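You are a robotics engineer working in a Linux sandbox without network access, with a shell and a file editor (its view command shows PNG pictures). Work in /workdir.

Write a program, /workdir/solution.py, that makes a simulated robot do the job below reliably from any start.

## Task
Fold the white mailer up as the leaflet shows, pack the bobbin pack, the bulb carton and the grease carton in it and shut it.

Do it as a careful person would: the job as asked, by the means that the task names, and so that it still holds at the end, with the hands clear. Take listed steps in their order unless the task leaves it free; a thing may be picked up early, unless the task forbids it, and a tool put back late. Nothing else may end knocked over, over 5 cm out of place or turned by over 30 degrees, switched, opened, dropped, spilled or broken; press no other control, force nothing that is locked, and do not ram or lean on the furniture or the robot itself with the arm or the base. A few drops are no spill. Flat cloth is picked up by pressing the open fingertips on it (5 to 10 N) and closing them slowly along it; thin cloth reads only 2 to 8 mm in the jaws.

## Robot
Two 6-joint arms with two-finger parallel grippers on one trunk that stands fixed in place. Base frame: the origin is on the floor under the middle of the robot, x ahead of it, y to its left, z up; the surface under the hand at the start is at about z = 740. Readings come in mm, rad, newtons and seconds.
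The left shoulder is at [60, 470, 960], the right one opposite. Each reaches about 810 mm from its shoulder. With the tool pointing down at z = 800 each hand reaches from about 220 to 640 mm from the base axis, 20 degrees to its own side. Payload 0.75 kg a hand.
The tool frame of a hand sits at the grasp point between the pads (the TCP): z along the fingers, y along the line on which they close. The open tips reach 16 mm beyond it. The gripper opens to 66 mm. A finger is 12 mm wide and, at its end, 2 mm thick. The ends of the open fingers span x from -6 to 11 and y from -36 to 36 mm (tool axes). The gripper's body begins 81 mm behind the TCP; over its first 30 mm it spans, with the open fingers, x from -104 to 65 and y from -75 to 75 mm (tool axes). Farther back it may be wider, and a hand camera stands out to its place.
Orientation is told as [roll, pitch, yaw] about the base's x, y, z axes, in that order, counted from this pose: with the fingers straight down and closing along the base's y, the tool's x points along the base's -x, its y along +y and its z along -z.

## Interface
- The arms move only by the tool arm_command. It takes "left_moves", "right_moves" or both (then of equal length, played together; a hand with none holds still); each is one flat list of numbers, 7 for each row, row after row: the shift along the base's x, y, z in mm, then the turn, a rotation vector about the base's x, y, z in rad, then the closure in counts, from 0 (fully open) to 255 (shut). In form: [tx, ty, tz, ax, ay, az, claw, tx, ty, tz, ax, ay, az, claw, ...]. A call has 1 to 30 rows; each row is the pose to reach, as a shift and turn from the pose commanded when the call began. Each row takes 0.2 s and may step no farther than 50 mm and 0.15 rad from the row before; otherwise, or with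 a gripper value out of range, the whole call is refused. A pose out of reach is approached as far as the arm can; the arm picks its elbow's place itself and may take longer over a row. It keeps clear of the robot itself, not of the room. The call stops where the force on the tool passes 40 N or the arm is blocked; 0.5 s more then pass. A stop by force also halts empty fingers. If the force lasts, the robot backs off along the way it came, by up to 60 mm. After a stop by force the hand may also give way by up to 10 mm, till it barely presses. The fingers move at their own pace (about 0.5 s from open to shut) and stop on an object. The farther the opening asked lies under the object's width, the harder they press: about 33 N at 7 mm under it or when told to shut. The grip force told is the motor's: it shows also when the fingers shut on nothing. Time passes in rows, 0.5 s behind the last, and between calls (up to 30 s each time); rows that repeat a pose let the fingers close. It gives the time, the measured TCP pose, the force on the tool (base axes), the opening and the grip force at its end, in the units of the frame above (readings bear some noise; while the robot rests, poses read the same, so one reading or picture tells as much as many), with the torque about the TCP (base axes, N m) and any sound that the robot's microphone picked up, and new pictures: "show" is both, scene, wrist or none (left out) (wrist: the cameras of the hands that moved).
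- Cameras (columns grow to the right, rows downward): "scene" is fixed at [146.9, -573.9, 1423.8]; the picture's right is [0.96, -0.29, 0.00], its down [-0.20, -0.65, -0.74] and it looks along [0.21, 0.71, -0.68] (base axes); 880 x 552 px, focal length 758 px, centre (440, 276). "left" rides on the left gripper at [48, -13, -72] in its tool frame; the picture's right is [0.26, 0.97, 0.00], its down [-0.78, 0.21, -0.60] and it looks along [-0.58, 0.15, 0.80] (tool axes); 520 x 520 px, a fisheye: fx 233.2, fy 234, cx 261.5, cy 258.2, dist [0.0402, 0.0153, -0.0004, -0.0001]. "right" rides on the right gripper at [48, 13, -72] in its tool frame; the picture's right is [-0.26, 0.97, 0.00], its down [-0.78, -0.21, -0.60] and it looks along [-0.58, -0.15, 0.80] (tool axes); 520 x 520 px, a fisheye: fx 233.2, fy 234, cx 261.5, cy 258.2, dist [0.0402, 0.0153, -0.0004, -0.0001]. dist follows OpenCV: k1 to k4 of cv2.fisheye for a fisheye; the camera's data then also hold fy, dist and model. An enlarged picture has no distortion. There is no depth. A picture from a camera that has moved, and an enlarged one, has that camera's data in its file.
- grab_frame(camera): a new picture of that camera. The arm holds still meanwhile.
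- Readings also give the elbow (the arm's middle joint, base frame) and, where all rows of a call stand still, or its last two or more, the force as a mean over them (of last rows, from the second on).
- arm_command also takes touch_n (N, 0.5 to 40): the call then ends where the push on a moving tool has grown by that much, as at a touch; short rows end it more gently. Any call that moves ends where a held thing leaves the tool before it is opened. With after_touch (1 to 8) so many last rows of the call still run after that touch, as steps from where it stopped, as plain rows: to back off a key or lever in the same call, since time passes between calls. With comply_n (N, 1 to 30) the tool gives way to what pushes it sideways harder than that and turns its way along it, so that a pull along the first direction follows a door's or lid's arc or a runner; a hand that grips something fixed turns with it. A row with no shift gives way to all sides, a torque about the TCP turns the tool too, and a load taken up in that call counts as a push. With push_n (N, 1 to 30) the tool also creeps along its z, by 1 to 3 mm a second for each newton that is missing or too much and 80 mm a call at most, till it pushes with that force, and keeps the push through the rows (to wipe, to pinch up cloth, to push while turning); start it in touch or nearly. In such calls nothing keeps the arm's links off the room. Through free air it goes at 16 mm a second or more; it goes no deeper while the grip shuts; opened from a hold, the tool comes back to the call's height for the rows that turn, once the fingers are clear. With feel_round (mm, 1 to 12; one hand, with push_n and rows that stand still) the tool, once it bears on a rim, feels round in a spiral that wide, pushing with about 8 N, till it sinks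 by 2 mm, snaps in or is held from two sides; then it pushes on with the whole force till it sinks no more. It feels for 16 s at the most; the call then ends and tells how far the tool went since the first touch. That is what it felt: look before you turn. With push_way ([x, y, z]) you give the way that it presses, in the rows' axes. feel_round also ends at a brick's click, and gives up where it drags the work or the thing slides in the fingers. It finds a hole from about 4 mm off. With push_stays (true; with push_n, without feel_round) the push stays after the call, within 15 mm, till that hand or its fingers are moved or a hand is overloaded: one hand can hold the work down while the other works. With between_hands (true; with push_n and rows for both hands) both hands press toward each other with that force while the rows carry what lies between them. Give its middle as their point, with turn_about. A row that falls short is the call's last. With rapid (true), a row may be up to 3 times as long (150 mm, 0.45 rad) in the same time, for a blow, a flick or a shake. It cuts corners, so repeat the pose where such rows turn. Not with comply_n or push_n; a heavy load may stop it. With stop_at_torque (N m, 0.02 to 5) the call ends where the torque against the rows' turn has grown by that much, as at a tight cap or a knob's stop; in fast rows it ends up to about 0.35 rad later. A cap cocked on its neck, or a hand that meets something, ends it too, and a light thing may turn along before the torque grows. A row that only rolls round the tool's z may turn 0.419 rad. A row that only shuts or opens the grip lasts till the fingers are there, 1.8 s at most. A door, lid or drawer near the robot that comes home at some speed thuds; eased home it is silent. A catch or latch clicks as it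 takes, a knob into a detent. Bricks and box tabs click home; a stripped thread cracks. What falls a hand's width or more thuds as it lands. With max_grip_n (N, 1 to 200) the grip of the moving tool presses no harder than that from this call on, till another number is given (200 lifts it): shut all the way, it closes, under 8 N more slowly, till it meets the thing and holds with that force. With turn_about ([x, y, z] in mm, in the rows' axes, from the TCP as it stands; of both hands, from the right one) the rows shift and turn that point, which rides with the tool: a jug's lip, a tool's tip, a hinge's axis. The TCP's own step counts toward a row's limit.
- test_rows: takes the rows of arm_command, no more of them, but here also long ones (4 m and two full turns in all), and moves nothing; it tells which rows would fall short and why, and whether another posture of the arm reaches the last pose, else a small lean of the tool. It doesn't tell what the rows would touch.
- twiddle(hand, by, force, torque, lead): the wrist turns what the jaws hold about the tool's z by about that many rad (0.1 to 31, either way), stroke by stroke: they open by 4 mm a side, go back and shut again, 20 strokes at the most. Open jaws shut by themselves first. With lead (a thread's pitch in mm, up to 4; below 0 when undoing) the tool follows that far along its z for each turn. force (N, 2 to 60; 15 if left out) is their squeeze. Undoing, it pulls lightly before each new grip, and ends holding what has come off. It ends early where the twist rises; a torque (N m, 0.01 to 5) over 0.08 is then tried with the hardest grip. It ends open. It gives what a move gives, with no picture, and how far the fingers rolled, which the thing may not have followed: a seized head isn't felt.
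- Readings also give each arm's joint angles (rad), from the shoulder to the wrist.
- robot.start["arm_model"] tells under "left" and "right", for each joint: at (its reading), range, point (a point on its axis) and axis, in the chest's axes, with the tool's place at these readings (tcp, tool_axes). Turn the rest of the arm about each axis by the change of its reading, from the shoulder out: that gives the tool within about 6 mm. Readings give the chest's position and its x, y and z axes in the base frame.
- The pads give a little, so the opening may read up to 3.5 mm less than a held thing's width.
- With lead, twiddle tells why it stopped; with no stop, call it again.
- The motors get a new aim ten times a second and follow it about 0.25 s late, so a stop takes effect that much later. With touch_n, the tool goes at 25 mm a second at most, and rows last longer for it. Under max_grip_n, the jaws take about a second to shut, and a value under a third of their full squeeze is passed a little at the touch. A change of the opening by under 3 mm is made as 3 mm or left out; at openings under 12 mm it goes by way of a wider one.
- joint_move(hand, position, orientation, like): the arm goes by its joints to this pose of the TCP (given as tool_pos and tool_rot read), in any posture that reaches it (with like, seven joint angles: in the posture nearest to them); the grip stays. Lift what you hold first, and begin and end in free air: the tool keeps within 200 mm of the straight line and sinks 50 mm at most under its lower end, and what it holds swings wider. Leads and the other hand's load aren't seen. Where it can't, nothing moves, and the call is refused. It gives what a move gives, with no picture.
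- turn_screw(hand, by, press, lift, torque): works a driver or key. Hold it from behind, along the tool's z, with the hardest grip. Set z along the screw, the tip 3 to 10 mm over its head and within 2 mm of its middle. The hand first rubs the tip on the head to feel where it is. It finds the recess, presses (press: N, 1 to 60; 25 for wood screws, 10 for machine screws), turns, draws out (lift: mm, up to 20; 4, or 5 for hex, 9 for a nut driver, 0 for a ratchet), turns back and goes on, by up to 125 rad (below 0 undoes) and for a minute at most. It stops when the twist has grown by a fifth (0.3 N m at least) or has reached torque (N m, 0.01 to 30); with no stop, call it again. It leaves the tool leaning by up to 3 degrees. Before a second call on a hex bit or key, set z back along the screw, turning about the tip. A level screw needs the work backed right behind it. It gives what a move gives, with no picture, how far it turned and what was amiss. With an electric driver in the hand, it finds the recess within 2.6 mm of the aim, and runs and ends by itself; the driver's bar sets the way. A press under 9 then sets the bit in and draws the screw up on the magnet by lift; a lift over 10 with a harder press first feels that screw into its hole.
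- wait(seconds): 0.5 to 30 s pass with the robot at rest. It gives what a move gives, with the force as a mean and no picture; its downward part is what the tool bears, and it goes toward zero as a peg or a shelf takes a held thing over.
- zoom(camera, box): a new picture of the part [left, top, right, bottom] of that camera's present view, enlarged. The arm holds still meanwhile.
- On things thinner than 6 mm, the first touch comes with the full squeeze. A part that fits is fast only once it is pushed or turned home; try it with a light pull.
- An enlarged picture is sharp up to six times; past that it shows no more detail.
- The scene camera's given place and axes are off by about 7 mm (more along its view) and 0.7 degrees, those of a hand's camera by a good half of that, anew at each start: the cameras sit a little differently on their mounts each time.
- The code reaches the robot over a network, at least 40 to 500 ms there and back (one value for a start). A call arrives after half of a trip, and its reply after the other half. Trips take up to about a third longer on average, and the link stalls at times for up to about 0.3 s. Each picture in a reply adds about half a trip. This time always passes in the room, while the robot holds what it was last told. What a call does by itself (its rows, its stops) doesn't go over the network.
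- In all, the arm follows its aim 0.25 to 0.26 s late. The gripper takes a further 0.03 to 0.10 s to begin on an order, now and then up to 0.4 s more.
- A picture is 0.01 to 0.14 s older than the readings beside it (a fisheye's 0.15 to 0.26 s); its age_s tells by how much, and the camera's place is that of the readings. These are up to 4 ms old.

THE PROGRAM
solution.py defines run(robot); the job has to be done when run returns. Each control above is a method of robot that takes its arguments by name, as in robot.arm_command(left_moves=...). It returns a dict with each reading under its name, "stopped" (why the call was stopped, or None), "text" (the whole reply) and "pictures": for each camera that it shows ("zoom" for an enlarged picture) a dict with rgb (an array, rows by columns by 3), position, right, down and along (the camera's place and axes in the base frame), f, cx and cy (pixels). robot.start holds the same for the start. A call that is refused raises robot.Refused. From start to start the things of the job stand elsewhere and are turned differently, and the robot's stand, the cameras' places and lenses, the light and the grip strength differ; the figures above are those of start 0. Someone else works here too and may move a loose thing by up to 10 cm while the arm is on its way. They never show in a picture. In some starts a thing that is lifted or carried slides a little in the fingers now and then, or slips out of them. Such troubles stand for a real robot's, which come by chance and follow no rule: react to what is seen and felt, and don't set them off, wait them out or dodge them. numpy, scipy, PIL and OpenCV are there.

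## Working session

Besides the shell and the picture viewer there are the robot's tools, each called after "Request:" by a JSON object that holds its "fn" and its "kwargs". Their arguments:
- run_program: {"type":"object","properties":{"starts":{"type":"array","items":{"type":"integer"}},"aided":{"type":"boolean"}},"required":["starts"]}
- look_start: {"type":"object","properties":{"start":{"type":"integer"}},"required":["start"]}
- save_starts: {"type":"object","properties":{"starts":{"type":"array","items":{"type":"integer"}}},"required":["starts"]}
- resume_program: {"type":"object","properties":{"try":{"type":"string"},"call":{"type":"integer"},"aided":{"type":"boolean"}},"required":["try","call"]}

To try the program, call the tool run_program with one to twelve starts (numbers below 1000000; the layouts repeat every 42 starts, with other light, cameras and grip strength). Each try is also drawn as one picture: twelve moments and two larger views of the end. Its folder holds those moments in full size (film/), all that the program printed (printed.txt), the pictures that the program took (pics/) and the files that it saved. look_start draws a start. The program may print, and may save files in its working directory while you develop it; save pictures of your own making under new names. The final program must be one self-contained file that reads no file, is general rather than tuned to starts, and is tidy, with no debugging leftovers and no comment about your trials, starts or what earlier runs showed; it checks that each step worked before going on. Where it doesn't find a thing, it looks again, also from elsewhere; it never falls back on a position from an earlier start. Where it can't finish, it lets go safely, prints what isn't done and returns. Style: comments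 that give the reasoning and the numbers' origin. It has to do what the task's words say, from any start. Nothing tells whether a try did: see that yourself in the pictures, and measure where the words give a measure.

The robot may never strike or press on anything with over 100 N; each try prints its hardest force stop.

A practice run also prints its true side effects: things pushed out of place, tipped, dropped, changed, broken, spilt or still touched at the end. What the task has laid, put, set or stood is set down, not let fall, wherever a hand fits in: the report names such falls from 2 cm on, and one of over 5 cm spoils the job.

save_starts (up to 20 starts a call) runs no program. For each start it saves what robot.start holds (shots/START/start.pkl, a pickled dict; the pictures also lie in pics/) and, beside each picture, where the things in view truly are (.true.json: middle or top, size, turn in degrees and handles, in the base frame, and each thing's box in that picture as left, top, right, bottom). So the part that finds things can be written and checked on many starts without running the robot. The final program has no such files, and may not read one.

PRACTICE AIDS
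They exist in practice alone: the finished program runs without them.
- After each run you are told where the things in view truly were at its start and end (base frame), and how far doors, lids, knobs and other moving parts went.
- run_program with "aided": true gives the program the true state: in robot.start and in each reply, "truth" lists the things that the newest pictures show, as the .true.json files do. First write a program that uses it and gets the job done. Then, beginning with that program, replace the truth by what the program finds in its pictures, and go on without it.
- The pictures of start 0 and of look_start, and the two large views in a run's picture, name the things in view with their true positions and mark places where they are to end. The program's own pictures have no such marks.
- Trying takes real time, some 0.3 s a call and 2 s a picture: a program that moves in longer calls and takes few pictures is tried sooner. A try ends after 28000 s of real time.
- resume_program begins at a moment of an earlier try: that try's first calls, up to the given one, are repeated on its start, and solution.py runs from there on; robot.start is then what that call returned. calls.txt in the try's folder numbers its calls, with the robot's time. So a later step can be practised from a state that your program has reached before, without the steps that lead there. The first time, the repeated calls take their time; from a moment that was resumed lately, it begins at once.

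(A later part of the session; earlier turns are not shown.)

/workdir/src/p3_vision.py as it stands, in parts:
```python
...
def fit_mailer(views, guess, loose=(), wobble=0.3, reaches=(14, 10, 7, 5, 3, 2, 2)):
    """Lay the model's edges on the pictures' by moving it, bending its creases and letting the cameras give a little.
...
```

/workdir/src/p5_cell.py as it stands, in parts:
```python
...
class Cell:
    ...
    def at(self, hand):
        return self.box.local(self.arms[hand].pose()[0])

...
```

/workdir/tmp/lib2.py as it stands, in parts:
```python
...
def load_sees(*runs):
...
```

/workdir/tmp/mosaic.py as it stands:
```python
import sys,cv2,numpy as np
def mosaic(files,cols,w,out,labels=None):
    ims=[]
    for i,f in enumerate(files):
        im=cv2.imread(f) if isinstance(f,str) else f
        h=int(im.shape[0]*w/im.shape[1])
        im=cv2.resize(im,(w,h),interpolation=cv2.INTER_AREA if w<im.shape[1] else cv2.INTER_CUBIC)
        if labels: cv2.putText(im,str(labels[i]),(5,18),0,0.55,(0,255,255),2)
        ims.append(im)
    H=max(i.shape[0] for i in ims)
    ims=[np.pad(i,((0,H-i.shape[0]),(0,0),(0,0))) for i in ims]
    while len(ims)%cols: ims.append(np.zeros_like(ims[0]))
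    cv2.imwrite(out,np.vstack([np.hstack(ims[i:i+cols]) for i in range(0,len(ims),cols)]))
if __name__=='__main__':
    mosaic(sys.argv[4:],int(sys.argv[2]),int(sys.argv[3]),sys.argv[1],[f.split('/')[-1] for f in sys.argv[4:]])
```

```bash
cd /workdir && sed -n 1,290p src/p7_job.py
```

```text
# ---------------------------------------------------------------- the job

EARS_SITE = vec(372, 110, -90)
WALL_SITES = {RIGHT: vec(371, 109, -90), LEFT: vec(385, 60, -85)}
PACKING_SITES = [vec(362, 58, -56), vec(345, 75, -45), vec(385, 45, -70), vec(360, 20, -90), vec(380, 120, -90)]
ASIDE_SITE = vec(385, 200, -90)
LID_SITE = vec(378, 15, -90)

STEADY = leaning(5, 31, 185)
FRONT_STROKE = [(35, -101, 10, -90, 9, 0, 30), (35, -87, 8, -90, 9, 0, 30), (35, -76, 21, -90, 9, 0, 30),
                (35, -64, 32, -90, 9, 0, 30), (35, -52, 39, -101, 10, 0, 30), (35, -40, 44, -110, 12, 0, 30),
                (35, -27, 44, -116, 13, 0, 30), (35, -17, 40, -121, 15, 0, 30), (35, -9, 34, -125, 17, 0, 30),
                (35, -3, 24, -125, 17, 0, 30)]
EAR_STROKES = {
    ("back ear", LEFT): [(114, 86, 10, 0, 40, -24, 0), (116, 73, 10, 0, 40, -24, 0), (117, 49, 14, -15, 40, -39, 0),
                         (103, 29, 18, -15, 40, -39, 0), (83, 21, 20, -15, 50, -63, 0), (68, 23, 20, -15, 50, -63, 0),
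                         (54, 31, 19, -25, 50, -73, 0)],
    ("front ear", LEFT): [(114, -82, 11, -20, 40, -129, 0), (114, -68, 11, -20, 40, -129, 0),
                          (112, -43, 13, -20, 40, -129, 0), (101, -28, 15, -20, 40, -129, 0),
                          (85, -21, 17, -15, 40, -124, 0), (70, -22, 17, -15, 40, -124, 0),
                          (55, -30, 17, -15, 40, -124, 0)],
    ("back ear", RIGHT): [(119, 84, 11, 13, 38, -20, 0), (121, 67, 12, 13, 38, -20, 0), (120, 46, 14, 6, 38, -16, 0),
                          (106, 26, 19, -1, 40, -12, 0), (86, 19, 21, -7, 44, -16, 0), (66, 22, 21, -11, 50, -24, 0),
                          (52, 30, 19, -14, 54, -30, 0)],
    ("front ear", RIGHT): [(106, -62, 13, -60, 8, 30, 46), (106, -46, 13, -60, 8, 30, 30), (100, -30, 16, -45, 8, 45, 30),
                           (85, -19, 18, -30, 9, 60, 30), (68, -18, 19, -15, 10, 75, 30), (54, -23, 19, 0, 12, 88, 30),
                           (39, -31, 19, 20, 16, 92, 30)],
}
WALL_STROKE = [(208, -15, 32, 6, 46, 0, 0), (175, -15, 38, 6, 46, 0, 0), (152, -15, 52, 7, 42, 10, 0),
               (135, -18, 64, 6, 33, 35, 0), (135, -29, 62, 0, 22, 70, 58), (110, -20, 62, -11, 15, 90, 58),
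               (94, -20, 53, -23, 15, 90, 58), (66, -20, 48, -40, 15, 90, 45), (67, -20, 39, -51, 14, 90, 42),
               (69, -20, 25, -70, 12, 90, 35), (72, -20, 12, -90, 11, 90, 30)]
SLOTS = {"bobbin pack": (1, 0), "grease carton": (-44, 15), "bulb carton": (45, -15)}
OPEN_BOX = {name: 90 for name in HINGES if name not in ("lid", "flap", ("wing", LEFT), ("wing", RIGHT))}
WING_RISE = 38
LID_HINGE, LID_LENGTH = vec(0, 54, 54.5), 104.5


BACK_LIFT = [(36, -69, 70, 52, 37, 242), (55, -69, 67, 55, 30, 246), (75, -69, 60, 54, 24, 249),
             (90, -69, 54, 49, 23, 250), (130, -69, 38, 38, 33, 251)]
BACK_PRESS = [(45, -65, 45, 52, 42, 238), (62, -65, 50, 47, 33, 240), (75, -50, 54, 38, 25, 255), (85, 0, 55, 30, 20, 260),
              (95, 25, 54, 30, 24, 255), (110, 25, 53, 24, 40, 250), (125, 20, 52, 20, 50, 250), (160, 5, 46, 18, 72, 265)]


def back_push(table, angle, force=0):
    """Shut fingertips behind the back wall; the hand slants so that lid, wings and table stay clear of it."""
    angles, *columns = zip(*table)
    x, radius, slant, rise, roll = (np.interp(angle, angles, column) for column in columns)
    tip = vec(x, 54, CARD / 2) + radius * spoke(angle) + 4 * spoke(angle - 90)
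    return tip, pointing(sin(slant) * X - cos(slant) * spoke(rise), X) @ about(Z, roll), 0, force * spoke(angle + 100)


def crest(side, gap=0, lid=0, flap=0, push=0):
    """The pinch on the tuck flap, from one side, with lid and flap folded so far."""
    crease = LID_HINGE + LID_LENGTH * spoke(90 + lid)
    folded = about(X, lid + flap)
    return crease + folded @ (side * 42, 0, 28), folded @ pointing(-vec(side * sin(68), 0, cos(68)), Z), gap, -push * Z


def slot_goal(box, carton, up):
    """The held carton so far above its place in the box; at the side walls the hand tilts away from them."""
    x, tilt = SLOTS[carton.name]
    height = CARD + max(7, carton.size[2] / 2 - 1) + abs(sin(tilt)) * carton.size[0] / 2 + 1
    return box.goal(vec(x + 0.008 * tilt * up, 4, height + up), about(Y, tilt) @ leaning(-90, PACKING_LEAN, 90), 0)


def wing_hold(side, wing, back, gap=0):
    """The pinch on a wing of the raised lid, with wing and back wall folded so far."""
    out, tipped = vec(side * cos(wing), -sin(wing), 0), about(X, back - 90)
    tip = vec(side * 72.3, 0, 112) + 16 * out
    return 54 * Y + tipped @ tip, tipped @ pointing(-out * cos(WING_RISE) - Z * sin(WING_RISE), Z), gap


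def wing_push(side, angle, force=0):
    """One finger behind an upright lid's wing; the gap narrows so that the other finger misses the lid."""
    azimuth = np.interp(angle, (0, 120), (28, 0))
    rot = pointing(-vec(side * cos(azimuth) * cos(25), sin(azimuth) * cos(25), sin(25)), Z)
    normal = vec(side * sin(angle), cos(angle), 0)
    tip = vec(side * 72.3, 54, 107) + np.interp(angle, (0, 70), (26, 33)) * vec(side * cos(angle), -sin(angle), 0) + 1.5 * normal
    gap = min(46, 55.5 - tip[1] + np.interp(angle, (100, 135), (12, 0))) if angle > 60 else 46
    return tip + gap / 2 * across(rot, Y), rot, gap, -force * np.interp(angle, (-10, 10, 110, 140), (0, 1, 1, 0)) * normal


def straddle(lid, flap, force=0):
    """One finger on the lid and one on the flap, astride their crease."""
    crease = LID_HINGE - 12 * X + LID_LENGTH * spoke(90 + lid)
    on_lid = crease - 18 * spoke(90 + lid) + 1.5 * spoke(lid)
    on_flap = crease + 25 * spoke(90 + lid + flap) + 1.5 * spoke(lid + flap)
    rot = pointing(np.cross(unit(on_lid - on_flap), X) - np.tan(np.radians(10)) * X, X)
    return (on_lid + on_flap) / 2, rot, np.linalg.norm(on_lid - on_flap), force * spoke(lid + flap + 180)


def backstop(y, force=0):
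    return vec(-12, y, 42), leaning(146, 61, 235), 0, -force * Y


def lid_press(lid, gap=46, lean=-12, force=0):
    """The back finger on the lid, 20 mm from the flap's crease."""
    rot = pointing(-vec(0.18, -np.tan(np.radians(lean)), 1), X)
    tip = LID_HINGE - 10 * X + (LID_LENGTH - 20) * spoke(90 + lid) + 1.5 * spoke(lid)
    return tip - gap / 2 * across(rot, Y), rot, gap, -force * Z


class Job(Hands):
    """The leaflet's steps."""

    def lay_out(self):
        """Choose where each fold is made, clear the cartons from there and bring the blank to the first place."""
        self.back_site = vec(max(318, self.table.front + 45), 115, -90)
        self.front_site = vec(max(378, self.table.front + 118), 110, -90)
        self.wing_site = self.back_site.copy()
        while self.table.before_leaflet(self.box.at(self.wing_site).outline()).min() < 16:
            self.wing_site[0] -= 2
        self.box = self.box.at(self.box.site - (0, 0, 360 * np.round((self.box.site[2] + 90) / 360)))

        def handy(carton):
            return self.packer(carton, Mailer(*PACKING_SITES[0], OPEN_BOX))[0] > 2

        for _ in range(10):
            free = self.free_ground()
            crowding = sorted((free(carton.cloud()).min(), name) for name, carton in self.cartons.items())
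            if not any(self.shift(name, free, handy) for room, name in crowding if room < -6):
                break
        self.withdraw("right")
        self.drag("left", (0, 10), [leaning(0, 0, camera) for camera in range(0, 360, 30)], self.wing_site)
        self.box = Mailer(*self.box.site)
        self.sittings.append((self.box, []))
        self.portray(7)

    def free_ground(self):
        """A function: how far points lie from the ground that the blank and the hands will sweep."""
        sites = [*self.route(self.wing_site), *np.linspace(self.wing_site, self.front_site, 5)]
        swept = cKDTree(np.vstack([self.box.at(site).cloud()[::2] for site in sites]))
        near, far = self.wing_site[0], self.front_site[0]

        def free(points):
            beyond = np.maximum(near - points[..., 0], points[..., 0] - far)
            edge = 110 - np.interp(beyond, (65, 85, 115, 135), (212, 165, 165, 132))
            return np.minimum(swept.query(points, distance_upper_bound=100)[0] - 14, edge - points[..., 1])
        return free

    def steady(self, force, spot=(126, 0), favour=None):
        return self.hold("right", spot, STEADY, force, favour)

    def slide(self, site):
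        self.drag("right", (124, 0), [STEADY], site)

    def lift_wing(self):
        """Raise the left wing by the friction of a fingertip that bears on its cut edge, and pinch it."""
        crease, span = vec(-72.3, 165, 0), 43.4
        rot = leaning(180, 9, -90)
        outer = across(rot, -X)

        def finger(radius, angle, up=0, spread=66, gap=0):
            return crease + radius * vec(-cos(angle), 0, sin(angle)) + up * Z - outer * spread / 2, rot, gap

        def height():
            return (self.at("left") + outer * self.arms["left"].width / 2)[2]

        self.fly("left", finger(span + 6, 0, 60, gap=66))
        self.see("left")
        (spot, held, _), = self.choose("right", [[posed((50, 120, 12, a, 32, a + 180, 66))] for a in (0, -12, -25)], enough=8)
        self.hold("right", spot[:2], held, 22)
        self.see("left", "right")
        self.go("left", finger(span + 6, 0, 14, gap=66))
        self.settle("left", finger(span + 6, 0, 9, gap=66))
        heights = []
        for up in range(0, -19, -3):          # down till the table stops the finger
            self.go("left", finger(span + 6, 0, up, gap=66), pace=3, touching=True)
            heights.append(height())
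            if len(heights) > 2 and heights[-3] - heights[-1] < 1.2:
                break
        for _ in range(2):
            self.go("left", *[finger(span + 6, 0, up)] * 2, touching=True, max_grip_n=4.5)
        radius = span + 2
        self.go("left", finger(radius, 0, up), pace=1.2, touching=True)
        while height() < heights[-1] + 4 and up < 16:
            up, radius = up + 1.5, max(radius - 0.8, span - 5)
            self.go("left", finger(radius, 0, up), touching=True)
        angles = np.linspace(np.degrees(up / span) + 5, 50, 8)
        self.go("left", *[finger(span - 5, angle) for angle in angles], pace=3, touching=True)
        self.go("left", *[finger(span - 5, 50, gap=66)] * 2, finger(span + 8, 25, 0, 50, 50),
                finger(span + 8, 5, 0, 40, 40), max_grip_n=200)
        self.expect({("wing", LEFT): 28})
        self.see("left", "right", loose={("wing", LEFT): 20})
        if self.box.folds["wing", LEFT] < 12:
            self.go("left", finger(span + 8, 5, 50, 40, 40))
            self.unhold("right")
            return False
        self.go("left", *[finger(42, angle, -down, 40, 40) for angle, down in
                          ((25, 13), (35, 13), (45, 13), (60, 14), (75, 17), (90, 22))], pace=6, touching=True)
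        self.go("left", *[self.wing_pinch(0, gap) for gap in (20, 0, 0)], pace=6, touching=True)
        self.expect({("wing", LEFT): 90})
        return True

    @staticmethod
    def wing_pinch(back, gap=0):
        rise = np.interp(back, (0, 45, 80, 100), (90, 125, 135, 138))
        tip = vec(-72.3, 54, CARD / 2) + 114 * spoke(back) + 16.5 * spoke(back + 90)
        return tip, pointing(-spoke(rise), spoke(rise + 90)), gap

    def start_back_wall(self):
        """Swing lid and back wall up by the wing, far enough for fingers to get behind the wall."""
        for _ in range(4):
            if self.lift_wing():
                break
        else:
            raise Unfinished("the lid's wing does not come up")
        self.unhold("right", 14)
        goal, = self.choose("right", [[posed((45, y, 14, a, 32, 180, 0))] for y, a in ((-15, -20), (-10, -10), (-5, 0))])
        self.fly("right", goal)
        pressed = raised(goal, -11)
        self.go("right", pressed, (*pressed, -22 * Z), pace=4, touching=True)
        self.go("left", *[self.wing_pinch(angle) for angle in np.linspace(0, 96, 16)], pace=12, touching=True, max_grip_n=18)
        self.robot.wait(seconds=15)
        opened = self.wing_pinch(96, 40)
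        self.go("left", opened, opened, backed(opened, 40), max_grip_n=200)
        self.expect({"back": 41, ("wing", LEFT): 52})
        self.unhold("right", 20)
        self.fly("left", posed((190, 20, 150, 0, 20, -90, 66), LEFT))
        self.see("left", "right", loose={"back": 15, "lid": 8, ("wing", LEFT): 15})
        if self.box.folds["back"] < 25:
            raise Unfinished("the back wall has not come up")

    def nip_front_wall(self):
        """One finger pins the bottom, the other bears on the wall's cut edge; the hand then rolls over the first."""
        middle, force = vec(24, -78, 0), 22
        self.fly("left", (middle + 60 * Z, leaning(0, 0, 0), 66))
        self.see("left", "right")
        rot = self.hold("left", middle[:2], about(-X, -2.6) @ leaning(0, 0, 0), force, favour=Y)
        outer = across(rot, -Y)
        pin = middle + 1.5 * Z - 33 * outer

        def rolled(angle, gap, push):
            return pin + about(-X, angle) @ outer * 30.5, about(-X, angle) @ rot, gap, -push * Z

        self.go("left", *[rolled(0, 0, force)] * 4, touching=True, max_grip_n=8)
        self.go("left", *[rolled(angle, 0, force) for angle in np.linspace(4, 42, 11)], pace=3, touching=True)
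        self.go("left", rolled(42, 66, force), rolled(42, 66, force), rolled(42, 66, 0), touching=True, max_grip_n=200)
        tip, leant, _, _ = rolled(42, 66, 0)
        self.go("left", (tip + (0, -6, 8), leant, 66), (middle + (0, -12, 45), rot, 66), pace=12)
        self.expect({"front": 22})
        self.see("left", "right", loose={"front": 15})

    def front_wall(self):
        self.slide(self.front_site)
        self.fly("right", (vec(190, 0, 70), STEADY, 66))
        for _ in range(4):
            if self.box.folds["front"] < 12:
                self.nip_front_wall()
        if self.box.folds["front"] < 12:
            raise Unfinished("the front wall does not come off the table")
        self.steady(28, favour=-Y)
        self.see("left", "right")
        stroke = [posed(row) for row in FRONT_STROKE]
        self.go("left", raised(stroke[0], 27), stroke[0])
        self.go("left", *stroke[1:], pace=6, touching=True)
        self.robot.wait(seconds=15)
        self.go("left", *[raised(goal, 3) for goal in stroke[:3:-1]], raised(stroke[2], 55), pace=10)
        self.expect({"front": 85})
        self.see("left", "right", loose={"front": 15})
        self.unhold("right", 20)

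    def lift_back_wall(self):
        self.withdraw("left")
        self.slide(self.back_site)
        self.steady(30, (122, 0))
        start = back_push(BACK_LIFT, 33)
        self.fly("left", (start[0] + (-90, 18, 32), *start[1:3]))
        self.see("left", "right")
        self.go("left", start)
        for a, b in ((40, 70), (75, 95), (100, 115), (120, 135)):
            self.go("left", *[back_push(BACK_LIFT, angle) for angle in np.linspace(a, b, 4)], pace=8, touching=True)
        self.robot.wait(seconds=10)
        end = back_push(BACK_LIFT, 55)
        self.go("left", *[back_push(BACK_LIFT, angle) for angle in np.linspace(120, 55, 6)], (end[0] + (-90, 18, 32), *end[1:3]), pace=15)
        self.expect({"back": 70})
        self.see("left", "right", loose={"back": 15})
        self.unhold("right", 14)

    def press_back_wall(self):
        self.slide(self.back_site)
        self.steady(30, (150, 0))
        self.see("left", "right")
        first = min(self.box.folds["back"] - 4, 85)
        self.go("left", back_push(BACK_PRESS, min(first, 62)))
        self.go("left", *[back_push(BACK_PRESS, angle, np.interp(angle, (110, 150), (0, 13))) for angle in np.linspace(66, 150, 15)],
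                pace=8, touching=True)
```

```bash
cd /workdir && sed -n 290,520p src/p7_job.py
```

```text
                pace=8, touching=True)
        self.robot.wait(seconds=20)
        self.go("left", *[back_push(BACK_PRESS, angle) for angle in np.linspace(140, 80, 10)], pace=15)
        end = back_push(BACK_PRESS, 78)
        self.go("left", (end[0] + (-60, 12, 21), *end[1:3]))
        self.expect({"back": 88})
        self.fly("left", raised(posed(EAR_STROKES["back ear", LEFT][0], LEFT), 70))
        self.see("left", "right", loose={"back": 12})
        self.unhold("right", 20)

    def ear(self, name):
        side = name[1]
        hand, stroke = hand_of(side), [posed(row, side) for row in EAR_STROKES[name]]
        self.fly(hand, backed(stroke[0], 60))
        self.see(*HANDS)
        self.go(hand, backed(stroke[0], 60), stroke[0])
        self.go(hand, *stroke[1:], pace=6, touching=True)
        self.robot.wait(seconds=8)
        self.go(hand, *stroke[-2:2:-1], backed(stroke[3], 60), pace=10)
        self.expect({name: 80})
        self.see(*HANDS, loose={name: 15})

    def ears(self):
        self.withdraw("left")
        self.slide(EARS_SITE)
        self.steady(26)
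        self.ear(("back ear", LEFT))
        self.ear(("front ear", LEFT))
        self.unhold("right")
        self.hold("left", (-125, 0), leaning(175, 28, -5), 25)
        self.ear(("back ear", RIGHT))
        self.ear(("front ear", RIGHT))
        self.unhold("left")

    def square_lid(self, side):
        """Set the wing flat and the back wall upright: a leaning wall tilts its ear up into the side wall's way."""
        hand, other = hand_of(side), hand_of(-side)
        wing, back = self.box.folds["wing", side], self.box.folds["back"] + self.box.folds["lid"] / 2
        self.go(other, handle(-side, push=12), touching=True)
        opened = wing_hold(side, wing, back, 56)
        self.fly(hand, backed(opened, 60))
        self.go(hand, opened, *[wing_hold(side, wing, back)] * 3, pace=12, touching=True, max_grip_n=200)
        if wing > 3:
            self.go(hand, *[wing_hold(side, angle, 90) for angle in np.linspace(wing, -16, 5)], pace=10, touching=True)
            self.robot.wait(seconds=4)
        opened = wing_hold(side, 0, 93, 40)
        self.go(hand, *[wing_hold(side, 0, 93)] * 3, pace=6, touching=True)
        self.go(hand, opened, opened, backed(opened, 60), pace=12)
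        self.expect({"back": 89, ("wing", side): 0})
        self.see(hand, loose={("wing", side): 10, "back": 5})
        self.go(other, handle(-side), touching=True)

    def roll_wall(self, side):
        hand, other = hand_of(side), hand_of(-side)
        stroke = [posed(row, side) for row in WALL_STROKE]
        self.carry(-side, WALL_SITES[side], 8)
        self.fly(hand, posed((235, -15, 90, *WALL_STROKE[0][3:]), side))
        self.see(hand)
        self.go(other, handle(-side, up=12, roll=12), pace=8, touching=True)
        self.go(hand, posed((225, -15, 60, *WALL_STROKE[0][3:]), side), stroke[0])
        self.go(hand, stroke[1], pace=5, touching=True)
        self.rig.move(**{hand: [self.box.goal(*stroke[2])] * 2,
                         other: [self.box.goal(*handle(-side, up=2)), self.box.goal(*handle(-side, push=12))]},
                      pace=5, touching=True)
        self.go(hand, *stroke[3:6], pace=6, touching=True)
        self.go(hand, *stroke[6:], pace=6, touching=True)
        self.expect({("outer", side): 90, ("top", side): 90, ("inner", side): 90})

    def lock_wall(self, side):
        hand, arm = hand_of(side), self.arms[hand_of(side)]
        for height in (12, 16, 19, 22, 25):
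            pinch = posed((80, -20, height, -90, 11, 90, 0), side)
            self.go(hand, *[pinch] * 4, touching=True, max_grip_n=15)
            if arm.width < 11:
                break
        tip, rot = self.at(hand), pinch[1]
        for force, grip in ((5, 15), (15, 15), (25, 15), (15, 8)):
            self.go(hand, *[(tip, rot, 0, -force * Z)] * 4, touching=True, max_grip_n=grip)
        self.go(hand, (tip, rot, 0), touching=True)
        self.go(hand, (tip, rot, 30), (tip, rot, 30), backed((tip, rot, 30), 60), pace=10, max_grip_n=200)
        top = posed((77, -18, 57, 0, 0, 50, 0), side)
        self.go(hand, raised(top, 25))
        self.see(hand, loose={("outer", side): 6, ("top", side): 10, ("inner", side): 15})
        self.go(hand, raised(top, 7))
        self.settle(hand, raised(top, 7))
        self.go(hand, (*top, -30 * Z), touching=True)
        self.go(hand, top, raised(top, 35))

    def side_wall(self, side):
        self.withdraw(hand_of(side))
        self.grab(-side)
        self.square_lid(side)
        self.roll_wall(side)
        self.lock_wall(side)
        if side == LEFT:
            self.withdraw("left")
            self.carry(RIGHT, PACKING_SITES[0])
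        self.let_go(-side)

    def move_box(self, site):
        side = LEFT if max(site[1], self.box.site[1]) > 100 else RIGHT
        self.withdraw(hand_of(-side))
        self.grab(side)
        self.carry(side, site, 3)
        self.let_go(side)

    def packer(self, carton, box):
        """The room, hand and grasp with which a carton is best taken to its slot in a box."""
        options = []
        for hand in HANDS[::-1]:
            room = self.gauge(hand, [carton.name, "partner"], mailer=box)
            reach = self.ease(hand, [slot_goal(box, carton, up) for up in (0, 80)], lambda q, gap: 99)
            options += [(min(3, reach, self.grasp_ease(hand, carton, grasp, room)), hand, grasp)
                        for grasp in ((PACKING_LEAN, 1, 1), (PACKING_LEAN, -1, 1))]
        return max(options, key=lambda option: option[0])

    def make_way(self, name):
        """Move the box, or else the carton, so that a hand can take the one to the other."""
        others = cKDTree(np.vstack([carton.cloud() for carton in self.cartons.values()]))
        for site in PACKING_SITES:
            way = np.vstack([self.low_outline(self.box.at(between)) for between in np.linspace(self.box.site, site, 6)[1:]])
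            if (site[0] > self.table.front + 75 and others.query(way)[0].min() > 8
                    and self.packer(self.cartons[name], self.box.at(site))[0] > 1):
                return self.move_box(site)
        box = self.box.at(PACKING_SITES[0])
        for _ in range(2):
            near = cKDTree(np.vstack([box.cloud(), self.box.cloud()]) * (1, 1, 0))
            if self.shift(name, lambda points: near.query(points * (1, 1, 0))[0] - 45, lambda there: self.packer(there, box)[0] > 2):
                return
            self.move_box(ASIDE_SITE)
        raise Unfinished(f"the {name} lies where no hand can take it")

    def pack(self, name):
        for _ in range(10):
            ease, hand, grasp = self.packer(self.cartons[name], self.box)
            if ease < -1:
                self.make_way(name)
                continue
            self.withdraw(hand_of(-side_of(hand)))
            self.travel(hand, slot_goal(self.box, self.cartons[name], 80)._replace(gap=66))
            self.see(hand)
            if self.pick(hand, name, grasp):
                if self.put(hand, name, grasp, *(slot_goal(self.box, self.cartons[name], up) for up in (70, 0))):
                    del self.cartons[name]
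                    return
                self.find_cartons([name])
        raise Unfinished(f"the {name} is not packed")

    def pack_all(self):
        for name in SLOTS:
            self.pack(name)
        self.move_box(LID_SITE)

    def take_flap(self, side):
        hand = hand_of(side)
        self.fly(hand, backed(crest(side, 36), 60))
        self.see(hand)
        self.go(hand, backed(crest(side, 36), 45), crest(side, 36), pace=10, max_grip_n=200)
        self.settle(hand, crest(side, 36))
        self.go(hand, *[crest(side)] * 4, crest(side, push=6), touching=True)

    def leave_flap(self, side, lid=0, flap=0):
        hand, opened = hand_of(side), crest(side, 34, lid, flap)
        self.go(hand, crest(side, 0, lid, flap), touching=True)
        self.go(hand, opened, opened, backed(opened, 100), pace=12)

    def fold_wing(self, side):
        hand, start = hand_of(side), wing_push(side, -35)
        aside = vec(side, 0, 0.3)
        self.fly(hand, (start[0] + 50 * aside, *start[1:3]))
        self.go(hand, start)
        self.see(hand)
        self.sweep({hand: [wing_push(side, angle, 4) for angle in np.linspace(-20, 152, 18)]})
        self.robot.wait(seconds=15)
        end = wing_push(side, 75)
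        self.go(hand, *[wing_push(side, angle) for angle in np.linspace(152, 75, 7)], (end[0] + 100 * aside, *end[1:3]), pace=10)
        self.expect({("wing", side): 88})
        self.see(hand, loose={("wing", side): 12})

    def wings(self):
        self.take_flap(LEFT)
        self.fold_wing(RIGHT)
        self.take_flap(RIGHT)
        self.leave_flap(LEFT)
        self.fold_wing(LEFT)

    def prefold(self):
        self.fly("left", (vec(-190, 90, 110), backstop(0)[1], 0))
        self.go("right", *[crest(RIGHT, 0, 0, angle, 5) for angle in np.linspace(0, 84, 9)], pace=6, touching=True)
        self.robot.wait(seconds=8)
        self.sweep({"right": [crest(RIGHT, 0, 56 * t, 84 - 30 * t, 3) for t in np.linspace(0, 1, 9)]})
        self.robot.wait(seconds=12)
        self.go("right", *[crest(RIGHT, 0, 56 - 24 * t, 54 - 6 * t) for t in np.linspace(0, 1, 5)], pace=6, touching=True)
        self.leave_flap(RIGHT, 32, 48)
        self.expect({"lid": 31, "flap": 44})
        self.see(*HANDS, loose={"lid": 10, "flap": 12})

    def shut(self):
        lid, flap = self.box.folds["lid"], self.box.folds["flap"]
        self.fly("left", (vec(-98, 87, 63), *backstop(0)[1:3]))
        self.go("left", backstop(67))
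        self.settle("left", backstop(67))
        self.go("left", backstop(54), pace=3, touching=True)
        self.see(*HANDS)
        behind = self.at("left")[1]
        first = straddle(58, flap + 3)

        def lowering(angle):
            return first[0] + LID_LENGTH * (spoke(90 + angle) - spoke(148)), *first[1:3]

        self.fly("right", raised(lowering(lid), 40))
        self.go("right", raised(lowering(lid), 12))
        self.see("right")
        self.sweep({"right": [lowering(angle) for angle in np.linspace(lid, 58, 6)]})
        marks = [(58, flap + 3), (57, 75), (57, 95), (57, 112), (58, 113), (65, 111), (73, 105)]
        path = [(*at, np.interp(at[1], (50, 110), (0, 5))) for a, b in zip(marks, marks[1:]) for at in np.linspace(a, b, 4)[1:]]
        self.sweep({"right": [straddle(*at) for at in path], "left": [backstop(behind, at[2]) for at in path]}, pace=5)
        self.go("left", backstop(behind + 5), (vec(-68, 75, 54), *backstop(0)[1:3]))
        self.go("right", lid_press(73, 36, 25), lid_press(74, 46, 5), lid_press(75), pace=4, touching=True)
        for angle, force in ((80, 2), (85, 2), (90, 2), (91, 5), (91, 10), (91, 15)):
            self.go("right", lid_press(angle, force=force), pace=4, touching=True)
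        self.robot.wait(seconds=5)
        self.go("right", lid_press(90), raised(lid_press(90), 50), pace=6)
        self.expect({"lid": 90, "flap": 90})
        self.see(*HANDS, loose={"lid": 8})
        for hand in HANDS:
            self.withdraw(hand)
```

```bash
cd /workdir && cat > tmp/t16.py <<'E'
from lib2 import *
S=load_sees('084','085','087','089','091')
r=np.random.default_rng(0)
for e in S:
    errs=[]
    for k in range(4):
        G=e['G'].at(e['T'].site+r.normal(size=3)*(4,4,2)*(k>0))
        f=fit_mailer(e['V'],G,e['k'].get('loose',{})); errs.append(f.mailer.site-e['T'].site)
    errs=np.array(errs)
    print(e['run'][:3],e['n'],e['tag'][:10],''.join(v.arm.name[0] for v in e['V']),f"{f.hits.sum():.0f}/{f.tries.sum():.0f}",np.median(errs,0),'spr',np.ptp(errs,axis=0),'d',np.array([f.doubt[k] for k in('x','y','yaw')]))
E
cd tmp && time python3 t16.py
```

```text
084 111 lift_wing l 99/115 [ 1.4 -0.5 -0. ] spr [0. 0. 0.] d [1.6 1.6 0.3]
084 115 lift_wing lr 193/226 [1.4 0.1 0.1] spr [0. 0. 0.] d [1.  1.1 0.2]
084 136 lift_wing lr 145/178 [ 2.1 -0.5 -0.4] spr [0. 0. 0.] d [0.9 1.  0.2]
084 150 start_back lr 154/209 [ 0.2 -0.1  0.3] spr [0. 0. 0.] d [1.2 1.1 0.3]
084 153 drag r 68/132 [ 0.1  0.8 -0.2] spr [0. 0. 0.] d [1.8 1.5 0.4]
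084 162 drag r 112/129 [-0.4 -0.6 -0.4] spr [0.1 0.  0. ] d [1.7 1.4 0.4]
084 166 nip_front_ lr 239/254 [-1.6 -1.  -0.2] spr [0. 0. 0.] d [1.1 1.1 0.2]
084 176 nip_front_ lr 225/247 [-0.9 -1.5  0.1] spr [0. 0. 0.] d [1.1 1.1 0.2]
084 179 nip_front_ lr 233/255 [-1.  -1.4  0.1] spr [0. 0. 0.] d [1.1 1.1 0.2]
084 191 nip_front_ lr 216/224 [-1.6 -1.1 -0. ] spr [0. 0. 0.] d [1.1 1.  0.2]
084 197 front_wall lr 166/176 [-0.9 -0.4  0. ] spr [0. 0. 0.] d [1.  1.  0.2]
084 203 front_wall lr 93/122 [-0.5 -0.6 -0.1] spr [1.  0.2 0.4] d [1.2 1.2 0.2]
084 209 drag r 104/112 [-0.9 -0.5 -0.3] spr [0. 0. 0.] d [1.7 1.4 0.4]
084 217 drag r 103/113 [-0.9  0.4  0.2] spr [0. 0. 0.] d [1.7 1.4 0.4]
084 224 finish_bac lr 225/264 [ 0.  -1.1 -0.5] spr [0.4 0.2 0.1] d [1.1 1.  0.2]
084 230 finish_bac r 11/69 [-1.7  0.9 -0.1] spr [1.6 5.9 2.1] d [1.8 1.3 0.5]
084 239 finish_bac lr 49/197 [-1.3 -1.6 -0.4] spr [5.8 7.9 2.9] d [1.1 1.2 0.4]
084 245 drag r 78/113 [-3.8 -2.2  0.8] spr [2.  1.8 0.9] d [1.7 1.5 0.4]
084 255 drag r 103/113 [ 0.9 -0.2 -0.5] spr [0.7 0.3 0.2] d [1.7 1.4 0.4]
084 260 ear lr 159/183 [ 0.1 -1.  -0.4] spr [0.  0.3 0. ] d [1.  1.1 0.2]
084 267 ear lr 189/230 [ 0.2 -0.4  0.1] spr [0. 0. 0.] d [1.  0.9 0.2]
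084 270 ear lr 321/369 [ 0.5 -0.5  0.1] spr [0.1 0.4 0.1] d [1.  1.  0.2]
084 276 ear lr 253/307 [-0.3 -1.1  0.3] spr [10.2  0.6  1.3] d [1.  1.  0.2]
084 285 ear lr 171/210 [-0.1 -1.1  0.4] spr [0.2 0.2 0.1] d [1.  1.  0.2]
084 292 ear lr 201/238 [-0.3 -0.6  0.3] spr [0.1 0.2 0.1] d [1.  0.9 0.2]
084 295 ear lr 207/261 [-1.  -0.6  0. ] spr [3.1 0.8 1.7] d [1.  1.  0.2]
084 301 ear lr 159/222 [-1.  -0.7  0.2] spr [0.2 1.5 0.1] d [1.  1.  0.2]
084 308 grab l 109/124 [-1.6 -0.7  0.2] spr [0.6 2.6 0. ] d [1.6 1.4 0.3]
084 318 roll_wall r 93/170 [ 3.7  3.5 -2.5] spr [6.7 8.1 2.6] d [2.3 1.8 0.5]
084 334 lock_wall r 58/113 [0.8 1.8 0.4] spr [4.3 1.4 1.3] d [1.7 1.4 0.5]
084 347 grab r 114/146 [-1.5  0.4 -0.1] spr [0.6 2.1 0.2] d [1.5 1.4 0.3]
084 357 flatten_wi l 155/185 [-0.6 -0.8 -0.6] spr [0. 0. 0.] d [1.9 1.5 0.4]
084 362 roll_wall l 68/110 [ 0.2 -1.3  0.3] spr [0.1 0.2 0. ] d [2.4 1.9 0.5]
084 378 lock_wall l 45/100 [ 0.1 -2.5 -1.4] spr [ 5.9 11.3  6. ] d [1.7 1.5 0.5]
084 395 pack r 126/143 [-1.3 -0.4 -0.1] spr [3.7 0.4 4.1] d [1.4 1.5 0.3]
084 400 pack r 147/153 [0.6 1.  0.1] spr [0.4 0.3 0.1] d [1.4 1.4 0.3]
084 418 pack r 138/141 [ 0.1 -0.1 -0. ] spr [0.1 0.2 0. ] d [1.4 1.5 0.3]
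085 209 drag r 101/110 [-0.4 -0.  -0.4] spr [0. 0. 0.] d [1.7 1.4 0.4]
085 217 drag r 107/113 [-1.1  0.2 -0.1] spr [0.1 0.  0. ] d [1.7 1.4 0.4]
085 223 lift_back_ lr 220/259 [-0.4 -0.7 -0.3] spr [0. 0. 0.] d [1.1 1.  0.2]
085 232 lift_back_ lr 257/310 [-0.1 -1.   0.4] spr [0.3 0.2 0.1] d [1.  1.  0.2]
085 237 press_back lr 280/319 [-0.8 -1.4  0. ] spr [0. 0. 0.] d [1.  1.  0.2]
085 248 press_back lr 177/239 [ 0.  -1.8 -0.1] spr [0.  0.3 0. ] d [1.  1.  0.2]
087 254 drag r 110/120 [-0.5  0.1 -0.2] spr [0. 0. 0.] d [1.7 1.2 0.4]
087 264 drag r 101/122 [ 0.2 -0.7 -0.7] spr [0.7 1.3 0.2] d [1.8 1.3 0.4]
087 269 ear lr 200/225 [-0.6 -0.6  0.2] spr [0. 0. 0.] d [1.  1.  0.2]
087 276 ear lr 215/258 [-0.9 -0.6  0.3] spr [0. 0. 0.] d [1.  0.9 0.2]
087 279 ear lr 293/317 [-0.9 -0.9  0.3] spr [0.4 0.7 0.1] d [1.  1.  0.2]
087 285 ear lr 265/313 [-0.7 -0.8 -0.5] spr [0.3 1.2 0.1] d [1.  1.  0.2]
087 294 ear lr 216/250 [ 0.1 -0.6  0.2] spr [0.1 0.4 0. ] d [0.9 1.  0.2]
087 301 ear lr 244/265 [-0.4 -0.   0.1] spr [0. 0. 0.] d [0.9 0.9 0.2]
087 304 ear lr 266/320 [-1.2  0.4 -0.1] spr [0.1 0.5 0.1] d [1.  1.  0.2]
087 310 ear lr 244/273 [-0.9  0.2 -0.1] spr [0. 0. 0.] d [1.  0.9 0.2]
087 316 grab l 139/149 [-1.1 -0.9  0.5] spr [0.2 1.9 0. ] d [1.5 1.4 0.3]
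087 327 roll_wall r 76/140 [ 7.   6.4 -3.3] spr [0.1 0.2 0.1] d [2.5 2.3 0.7]
087 343 lock_wall r 17/101 [-3.6  0.4  1.2] spr [5.9 4.9 3.8] d [2.2 1.5 0.6]
087 356 grab r 115/121 [-1.1  0.7 -0.6] spr [0.1 0.1 0. ] d [1.4 1.4 0.3]
087 369 flatten_wi l 135/162 [-0.2 -0.1  0.3] spr [0.2 0.1 0. ] d [2.  1.5 0.4]
087 374 roll_wall l 64/95 [-0.1 -1.1  0. ] spr [0.1 0.1 0. ] d [2.5 2.  0.5]
087 389 lock_wall l 60/84 [-1.6 -1.1 -0.4] spr [1.4 0.5 0.2] d [1.7 1.4 0.4]
089 316 grab l 141/147 [-1.1  0.1  0.5] spr [0.3 1.8 0. ] d [1.5 1.4 0.3]
089 326 square_lid r 214/238 [-0.1  0.1 -0.4] spr [0.7 0.2 0.4] d [1.9 1.5 0.3]
089 332 roll_wall r 82/133 [-1.9  2.  -0.6] spr [0.3 0.4 0.1] d [2.5 1.9 0.6]
089 348 lock_wall r 70/87 [-0.4  0.8  1.7] spr [1.6 0.3 3.3] d [1.6 1.4 0.4]
089 363 grab r 63/87 [-0.3 -0.3 -0.2] spr [1.3 0.2 0.5] d [1.6 1.5 0.4]
089 377 square_lid l 173/190 [ 0.2 -0.7  0.2] spr [1.1 0.8 0.4] d [2.  1.6 0.5]
089 383 roll_wall l 55/94 [ -1.6 -19.4   0.2] spr [0.6 1.3 0.2] d [2.5 4.4 0.6]
089 399 lock_wall l 53/78 [-0.9 -1.5  0.5] spr [0.  0.1 0. ] d [1.6 1.5 0.5]
091 415 grab r 57/84 [-0.4 -1.  -1. ] spr [0.6 4.7 0.9] d [1.6 1.6 0.4]
091 426 pack r 90/99 [-0.4  0.7 -0.4] spr [0.  0.1 0. ] d [1.6 1.6 0.4]
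091 439 pack r 92/97 [-0.8  0.9 -0.4] spr [0. 0. 0.] d [1.6 1.6 0.4]
091 461 pack r 109/120 [-0.   0.6 -0.5] spr [0.3 0.1 0.1] d [1.5 1.6 0.3]
091 478 grab r 53/76 [ 0.4 -1.  -0.2] spr [7.6 4.4 2. ] d [1.7 1.6 0.4]
091 487 take_flap l 125/139 [-0.5 -5.9  0.8] spr [0.3 0.3 0.2] d [2.2 2.  0.4]
091 494 fold_wing r 138/148 [-0.2  0.9 -0.3] spr [0.6 6.4 0.3] d [1.6 1.5 0.4]
091 503 fold_wing r 144/158 [-2.  -0.  -0.5] spr [0.1 0.  0. ] d [2.  1.8 0.5]
091 505 take_flap r 143/161 [-0.6  0.8 -0.8] spr [0. 0. 0.] d [2.  1.7 0.4]
091 516 fold_wing l 112/152 [-2.6 -4.5  0.2] spr [0.7 1.6 1. ] d [1.7 1.6 0.4]
091 525 fold_wing l 151/164 [-0.6 -4.2 -0. ] spr [0.2 0.2 0.1] d [2.1 1.7 0.4]
091 537 prefold lr 338/403 [ 0.9  0.6 -0.6] spr [0.2 0.  0.1] d [1.2 1.  0.3]
091 546 shut lr 232/256 [ 0.2  1.2 -0.8] spr [1.6 0.7 0.4] d [1.  1.  0.3]
091 552 shut r 71/87 [-1.4 -0.3 -0.2] spr [0.3 1.  0.2] d [1.7 1.5 0.4]
091 572 shut lr 231/249 [-1.3 -3.8 -0.4] spr [1.5 2.4 0.4] d [1.1 1.1 0.2]
real	1m15.520s
user	0m51.610s
sys	0m2.923s
```

```bash
cd /workdir && cat runs/*/printed.txt | grep -E '^\s+!' | sed -E 's/^\s+![0-9]+ //' | sed -E 's/[0-9]+/N/g' | sort | uniq -c | sort -rn | head -20; ls runs/091_start39 | head -30; grep -h -i -E "stopped|stop" runs/*/printed.txt | grep -v None | cut -c1-200 | sed -E 's/[0-9]+/N/g' | sort | uniq -c | sort -rn | head -12; cat lg.sh; sed -n 1,12p runs/091_start39/calls.txt | cut -c1-200
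```

```text
      3 stopped in row N (left hand): the force   
      3  click, click 
      2 stopped in row N (right hand): the force  
      2 stopped in row N (left hand): the force  
calls.txt
film
film.png
log.txt
pack_all.pkl
pics
prefold.pkl
printed.txt
sees.pkl
shut.pkl
solution.py
wings.pkl
      3   !N stopped in row N (left hand): the force   
      2   !N stopped in row N (right hand): the force  
      2   !N stopped in row N (left hand): the force  
      1 stopped in row N (left hand): the force on the tool changed by as much as was asked; the commanded pose now lies on the row's line, as far along as the tool got
      1 left cmd [N. N. N.] err [-N.N -N.N N.N] [-N.N -N.N -N.N] F [N.N, -N.N, N.N] stopped in row N (left hand): the force on the tool changed by as much as was asked; the commanded pose now lie
      1   stop [-N.N  N.N  N.N] g N.N N.N [N, N, N, N, N, N] [ N. -N.  N.] 
      1   stop [-N.N  N.   N.N] g N.N N.N [N, N, N, N, N, N] [N. N. N.] 
      1   sq [-N.   N.N  N.N] g N.N N.N [N, N, N, N, N, N] [N. N. -N.] stopped in row N (left hand): the force on the too
      1   sq [ N.N -N.N  N.N] g N.N N.N [N, N, N, N, N] [-N. -N.  N.] stopped in row N (right hand): the held thing left
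      1   sq [ N.N -N.N   N.N] g N.N N.N [N, N, N, N, N] [-N.  N.  N.] stopped in row N (right hand): the held thing left
      1   in [-N.N  N.N  N.N] g N.N N.N [N, N, N, N, -N, N] [N. N. -N.] stopped in row N (left hand): the force on the to
      1   in [-N.N    N.N   -N.N] g N.N N.N [N, N, N] [N.  N.N] stopped in row N (left hand): the force on the too
#!/bin/bash
# lg.sh run from to
d=$(ls -d /workdir/runs/$1* | head -1); awk -v a=$2 -v b=$3 '($1+0>=a && $1+0<=b)' $d/log.txt | sed -e 's/\. / /g; s/\.\]/]/g; s/\[ */[/g; s/  */ /g; s/-0\([] ]\)/0\1/g' | cut -c1-${4:-170}
1 2.5 s arm_command
2 5.4 s arm_command
3 5.6 s grab_frame
4 5.8 s grab_frame
5 10.7 s arm_command
6 15.2 s arm_command
7 15.6 s grab_frame
8 15.8 s grab_frame
9 29.0 s arm_command
10 39.7 s arm_command
11 46.9 s arm_command
12 49.1 s arm_command
```

```bash
cd /workdir && ./lg.sh 091 536 580 210
```

```text
536 leave_flap r[41.9 -28.4 148.1] g2 F[2 -2 0] [2 0 1] t0 front90 back91 lid31 flap47 feL90 beL90 oL90 tL87 iL92 wL90 feR90 beR90 oR90 tR87 iR92 wR92
537 leave_flap r[135 -66.8 156.1] g34 F[-3 2 -7] [2 0 1] t0 front90 back91 lid31 flap43 feL90 beL90 oL90 tL87 iL92 wL90 feR90 beR90 oR90 tR87 iR92 wR92
537 SEE prefold err [0.9 0.1 -0.5] 
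540 shut l[-97.7 86.7 63.4] g0 F[-6 -12 4] [0 0 0] t0 front90 back91 lid31 flap43 feL90 beL90 oL90 tL87 iL92 wL90 feR90 beR90 oR90 tR87 iR92 wR92
541 shut l[-11.2 66.3 40.4] g0 F[-8 -12 4] [0 0 0] t0 front90 back91 lid31 flap43 feL90 beL90 oL90 tL87 iL92 wL90 feR90 beR90 oR90 tR87 iR92 wR92
542 shut l[-13 68.6 42.6] g0 F[-7 -14 5] [0 0 0] t0 front90 back91 lid31 flap43 feL90 beL90 oL90 tL87 iL92 wL90 feR90 beR90 oR90 tR87 iR92 wR92
543 shut l[-12.3 65.9 39.8] g0 F[-5 -8 4] [0 0 0] t0 front90 back91 lid31 flap43 feL90 beL90 oL90 tL87 iL92 wL90 feR90 beR90 oR90 tR87 iR92 wR92
544 shut l[-11.3 66.7 43.9] g0 F[6 9 -6] [0 0 0] t0 front90 back91 lid31 flap43 feL90 beL90 oL90 tL87 iL92 wL90 feR90 beR90 oR90 tR87 iR92 wR92
545 shut l[-12.1 67.2 42 ] g0 F[9 14 -6] [0 0 0] t0 front90 back91 lid31 flap43 feL90 beL90 oL90 tL87 iL92 wL90 feR90 beR90 oR90 tR87 iR92 wR92
546 shut l[-11 56.3 47.2] g0 F[9 15 -7] [-3 0 1] t0 front90 back91 lid31 flap43 feL90 beL90 oL90 tL87 iL92 wL90 feR90 beR90 oR90 tR87 iR92 wR92
546 SEE shut err [1 0.6 -0.7] 
549 shut r[73.7 -41.4 187.2] g37 F[4 -8 2] [0 0 0] t0 front90 back91 lid31 flap43 feL90 beL90 oL90 tL87 iL92 wL90 feR90 beR90 oR90 tR87 iR92 wR92
550 shut r[1.1 -11.5 178.7] g40 F[15 -13 -2] [0 0 0] t0 front90 back91 lid31 flap43 feL90 beL90 oL90 tL87 iL92 wL90 feR90 beR90 oR90 tR87 iR93 wR92
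551 shut r[-11.8 -4 178.5] g40 F[13 -9 -2] [0 0 0] t0 front90 back91 lid31 flap43 feL90 beL90 oL90 tL87 iL92 wL90 feR90 beR90 oR90 tR87 iR93 wR92
552 shut r[-11.9 -4.7 149.8] g40 F[-18 15 0] [0 0 0] t0 front90 back91 lid31 flap43 feL90 beL90 oL90 tL87 iL92 wL90 feR90 beR90 oR90 tR87 iR93 wR92
552 SEE shut err [-1.1 0.2 -0.3] 
554 shut r[-12.4 -18.6 126.7] g40 F[-16 12 0] [0 0 0] t0 front90 back91 lid46 flap45 feL90 beL90 oL90 tL87 iL92 wL90 feR90 beR90 oR90 tR87 iR93 wR92
555 shut r[-12.5 -38.2 104.3] g40 F[-14 12 0] [0 0 0] t0 front90 back91 lid57 flap45 feL90 beL90 oL90 tL87 iL92 wL90 feR90 beR90 oR90 tR87 iR93 wR92
556 shut l[-12.6 61.8 47.4] g0 F[1 6 -4] r[-14.5 -39.4 99 ] g37 F[-13 5 0] [2 1 -1] t0 front90 back91 lid61 flap55 feL90 beL90 oL90 tL87 iL92 wL90 feR90 beR90 oR90 tR87 iR93 wR92
557 shut l[-13.8 62.7 40.8] g0 F[2 7 1] r[-14.5 -34.8 97.5] g33 F[-11 2 1] [2 2 -1] t0 front90 back91 lid60 flap83 feL90 beL90 oL90 tL87 iL92 wL90 feR90 beR90 oR90 tR87 iR93 wR92
558 shut l[-13.9 63.6 46 ] g0 F[7 15 -6] r[-12.7 -26.9 98.5] g28 F[-6 -2 3] [4 1 1] t0 front90 back91 lid58 flap111 feL90 beL90 oL90 tL87 iL92 wL90 feR90 beR90 oR90 tR87 iR93 wR92
559 shut l[-13.1 63.9 44.4] g0 F[1 8 1] r[-12.5 -29.3 92.5] g28 F[-1 -4 6] [4 1 1] t0 front90 back91 lid62 flap112 feL90 beL90 oL90 tL87 iL92 wL90 feR90 beR90 oR90 tR87 iR93 wR92
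560 shut l[-13.2 63.3 44 ] g0 F[3 10 -1] r[-9.5 -32.7 81.8] g28 F[-3 -3 6] [4 -1 3] t0 front90 back91 lid68 flap113 feL90 beL90 oL90 tL87 iL92 wL90 feR90 beR90 oR90 tR87 iR93 wR92
561 shut l[-13.6 62.2 42 ] g0 F[1 9 -2] r[-8.8 -35.3 68.7] g28 F[-2 -4 6] [3 -1 4] t0 front90 back91 lid76 flap114 feL90 beL90 oL90 tL87 iL92 wL90 feR90 beR90 oR90 tR87 iR93 wR92
562 shut l[-67.5 76.5 58.8] g0 F[8 12 -6] [13 1 7] t0 front90 back91 lid75 flap101 feL90 beL90 oL90 tL87 iL92 wL90 feR90 beR90 oR90 tR87 iR93 wR92
563 shut r[-10.6 -48 77.4] g45 F[10 -7 3] [13 1 7] t0 front90 back91 lid75 flap100 feL90 beL90 oL90 tL87 iL92 wL90 feR90 beR90 oR90 tR87 iR93 wR92
564 shut r[-9.9 -48.5 83.6] g45 F[11 -9 2] [13 1 7] t0 front90 back91 lid76 flap100 feL90 beL90 oL90 tL87 iL92 wL90 feR90 beR90 oR90 tR87 iR93 wR92
565 shut r[-9.7 -50.9 75.1] g45 F[-3 3 4] [12 1 7] t0 front90 back91 lid81 flap97 feL90 beL90 oL90 tL87 iL92 wL89 feR90 beR90 oR90 tR87 iR93 wR92
566 shut r[-9.1 -51.9 68.2] g45 F[-2 2 4] [12 1 7] t0 front90 back91 lid85 flap94 feL90 beL90 oL90 tL87 iL92 wL89 feR90 beR90 oR90 tR87 iR93 wR92
567 shut r[-9.5 -52.1 60.1] g45 F[0 1 4] [12 1 7] t0 front90 back91 lid90 flap89 feL90 beL90 oL90 tL87 iL92 wL89 feR90 beR90 oR90 tR87 iR93 wR92
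568 shut r[-9.1 -52.3 58.2] g45 F[-1 2 5] [12 1 7] t0 front90 back91 lid92 flap88 feL90 beL90 oL90 tL87 iL92 wL89 feR90 beR90 oR90 tR87 iR93 wR92
569 shut r[-9.1 -52.3 57.9] g45 F[-3 3 8] [12 1 7] t0 front90 back91 lid92 flap88 feL90 beL90 oL90 tL87 iL92 wL89 feR90 beR90 oR90 tR87 iR93 wR92
570 shut r[-9 -52.1 57.6] g45 F[2 -1 10] [12 1 7] t0 front89 back91 lid92 flap88 feL90 beL90 oL90 tL87 iL92 wL89 feR90 beR90 oR90 tR87 iR93 wR92
572 shut r[-9.7 -52.8 110.3] g45 F[1 0 -5] [12 0 8] t0 front89 back91 lid92 flap88 feL90 beL90 oL90 tL87 iL92 wL89 feR90 beR90 oR90 tR87 iR93 wR92
572 SEE shut err [-0.3 -1.1 -0.7] 
575 withdraw l[-276.8 33.6 150.6] g46 F[5 8 -2] [0 0 0] t0 front89 back91 lid92 flap88 feL90 beL90 oL90 tL87 iL92 wL89 feR90 beR90 oR90 tR87 iR93 wR92
576 withdraw l[-372.1 14.7 189.5] g66 F[3 7 0] [0 0 0] t0 front89 back91 lid92 flap88 feL90 beL90 oL90 tL87 iL92 wL89 feR90 beR90 oR90 tR87 iR93 wR92
577 withdraw r[196.4 -101 172.8] g60 F[-5 10 -1] [0 0 0] t0 front89 back91 lid92 flap88 feL90 beL90 oL90 tL87 iL92 wL89 feR90 beR90 oR90 tR87 iR93 wR92
578 withdraw r[255.3 -111 189.1] g66 F[-4 7 0] [0 0 0] t0 front89 back91 lid92 flap88 feL90 beL90 oL90 tL87 iL92 wL89 feR90 beR90 oR90 tR87 iR93 wR92
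```

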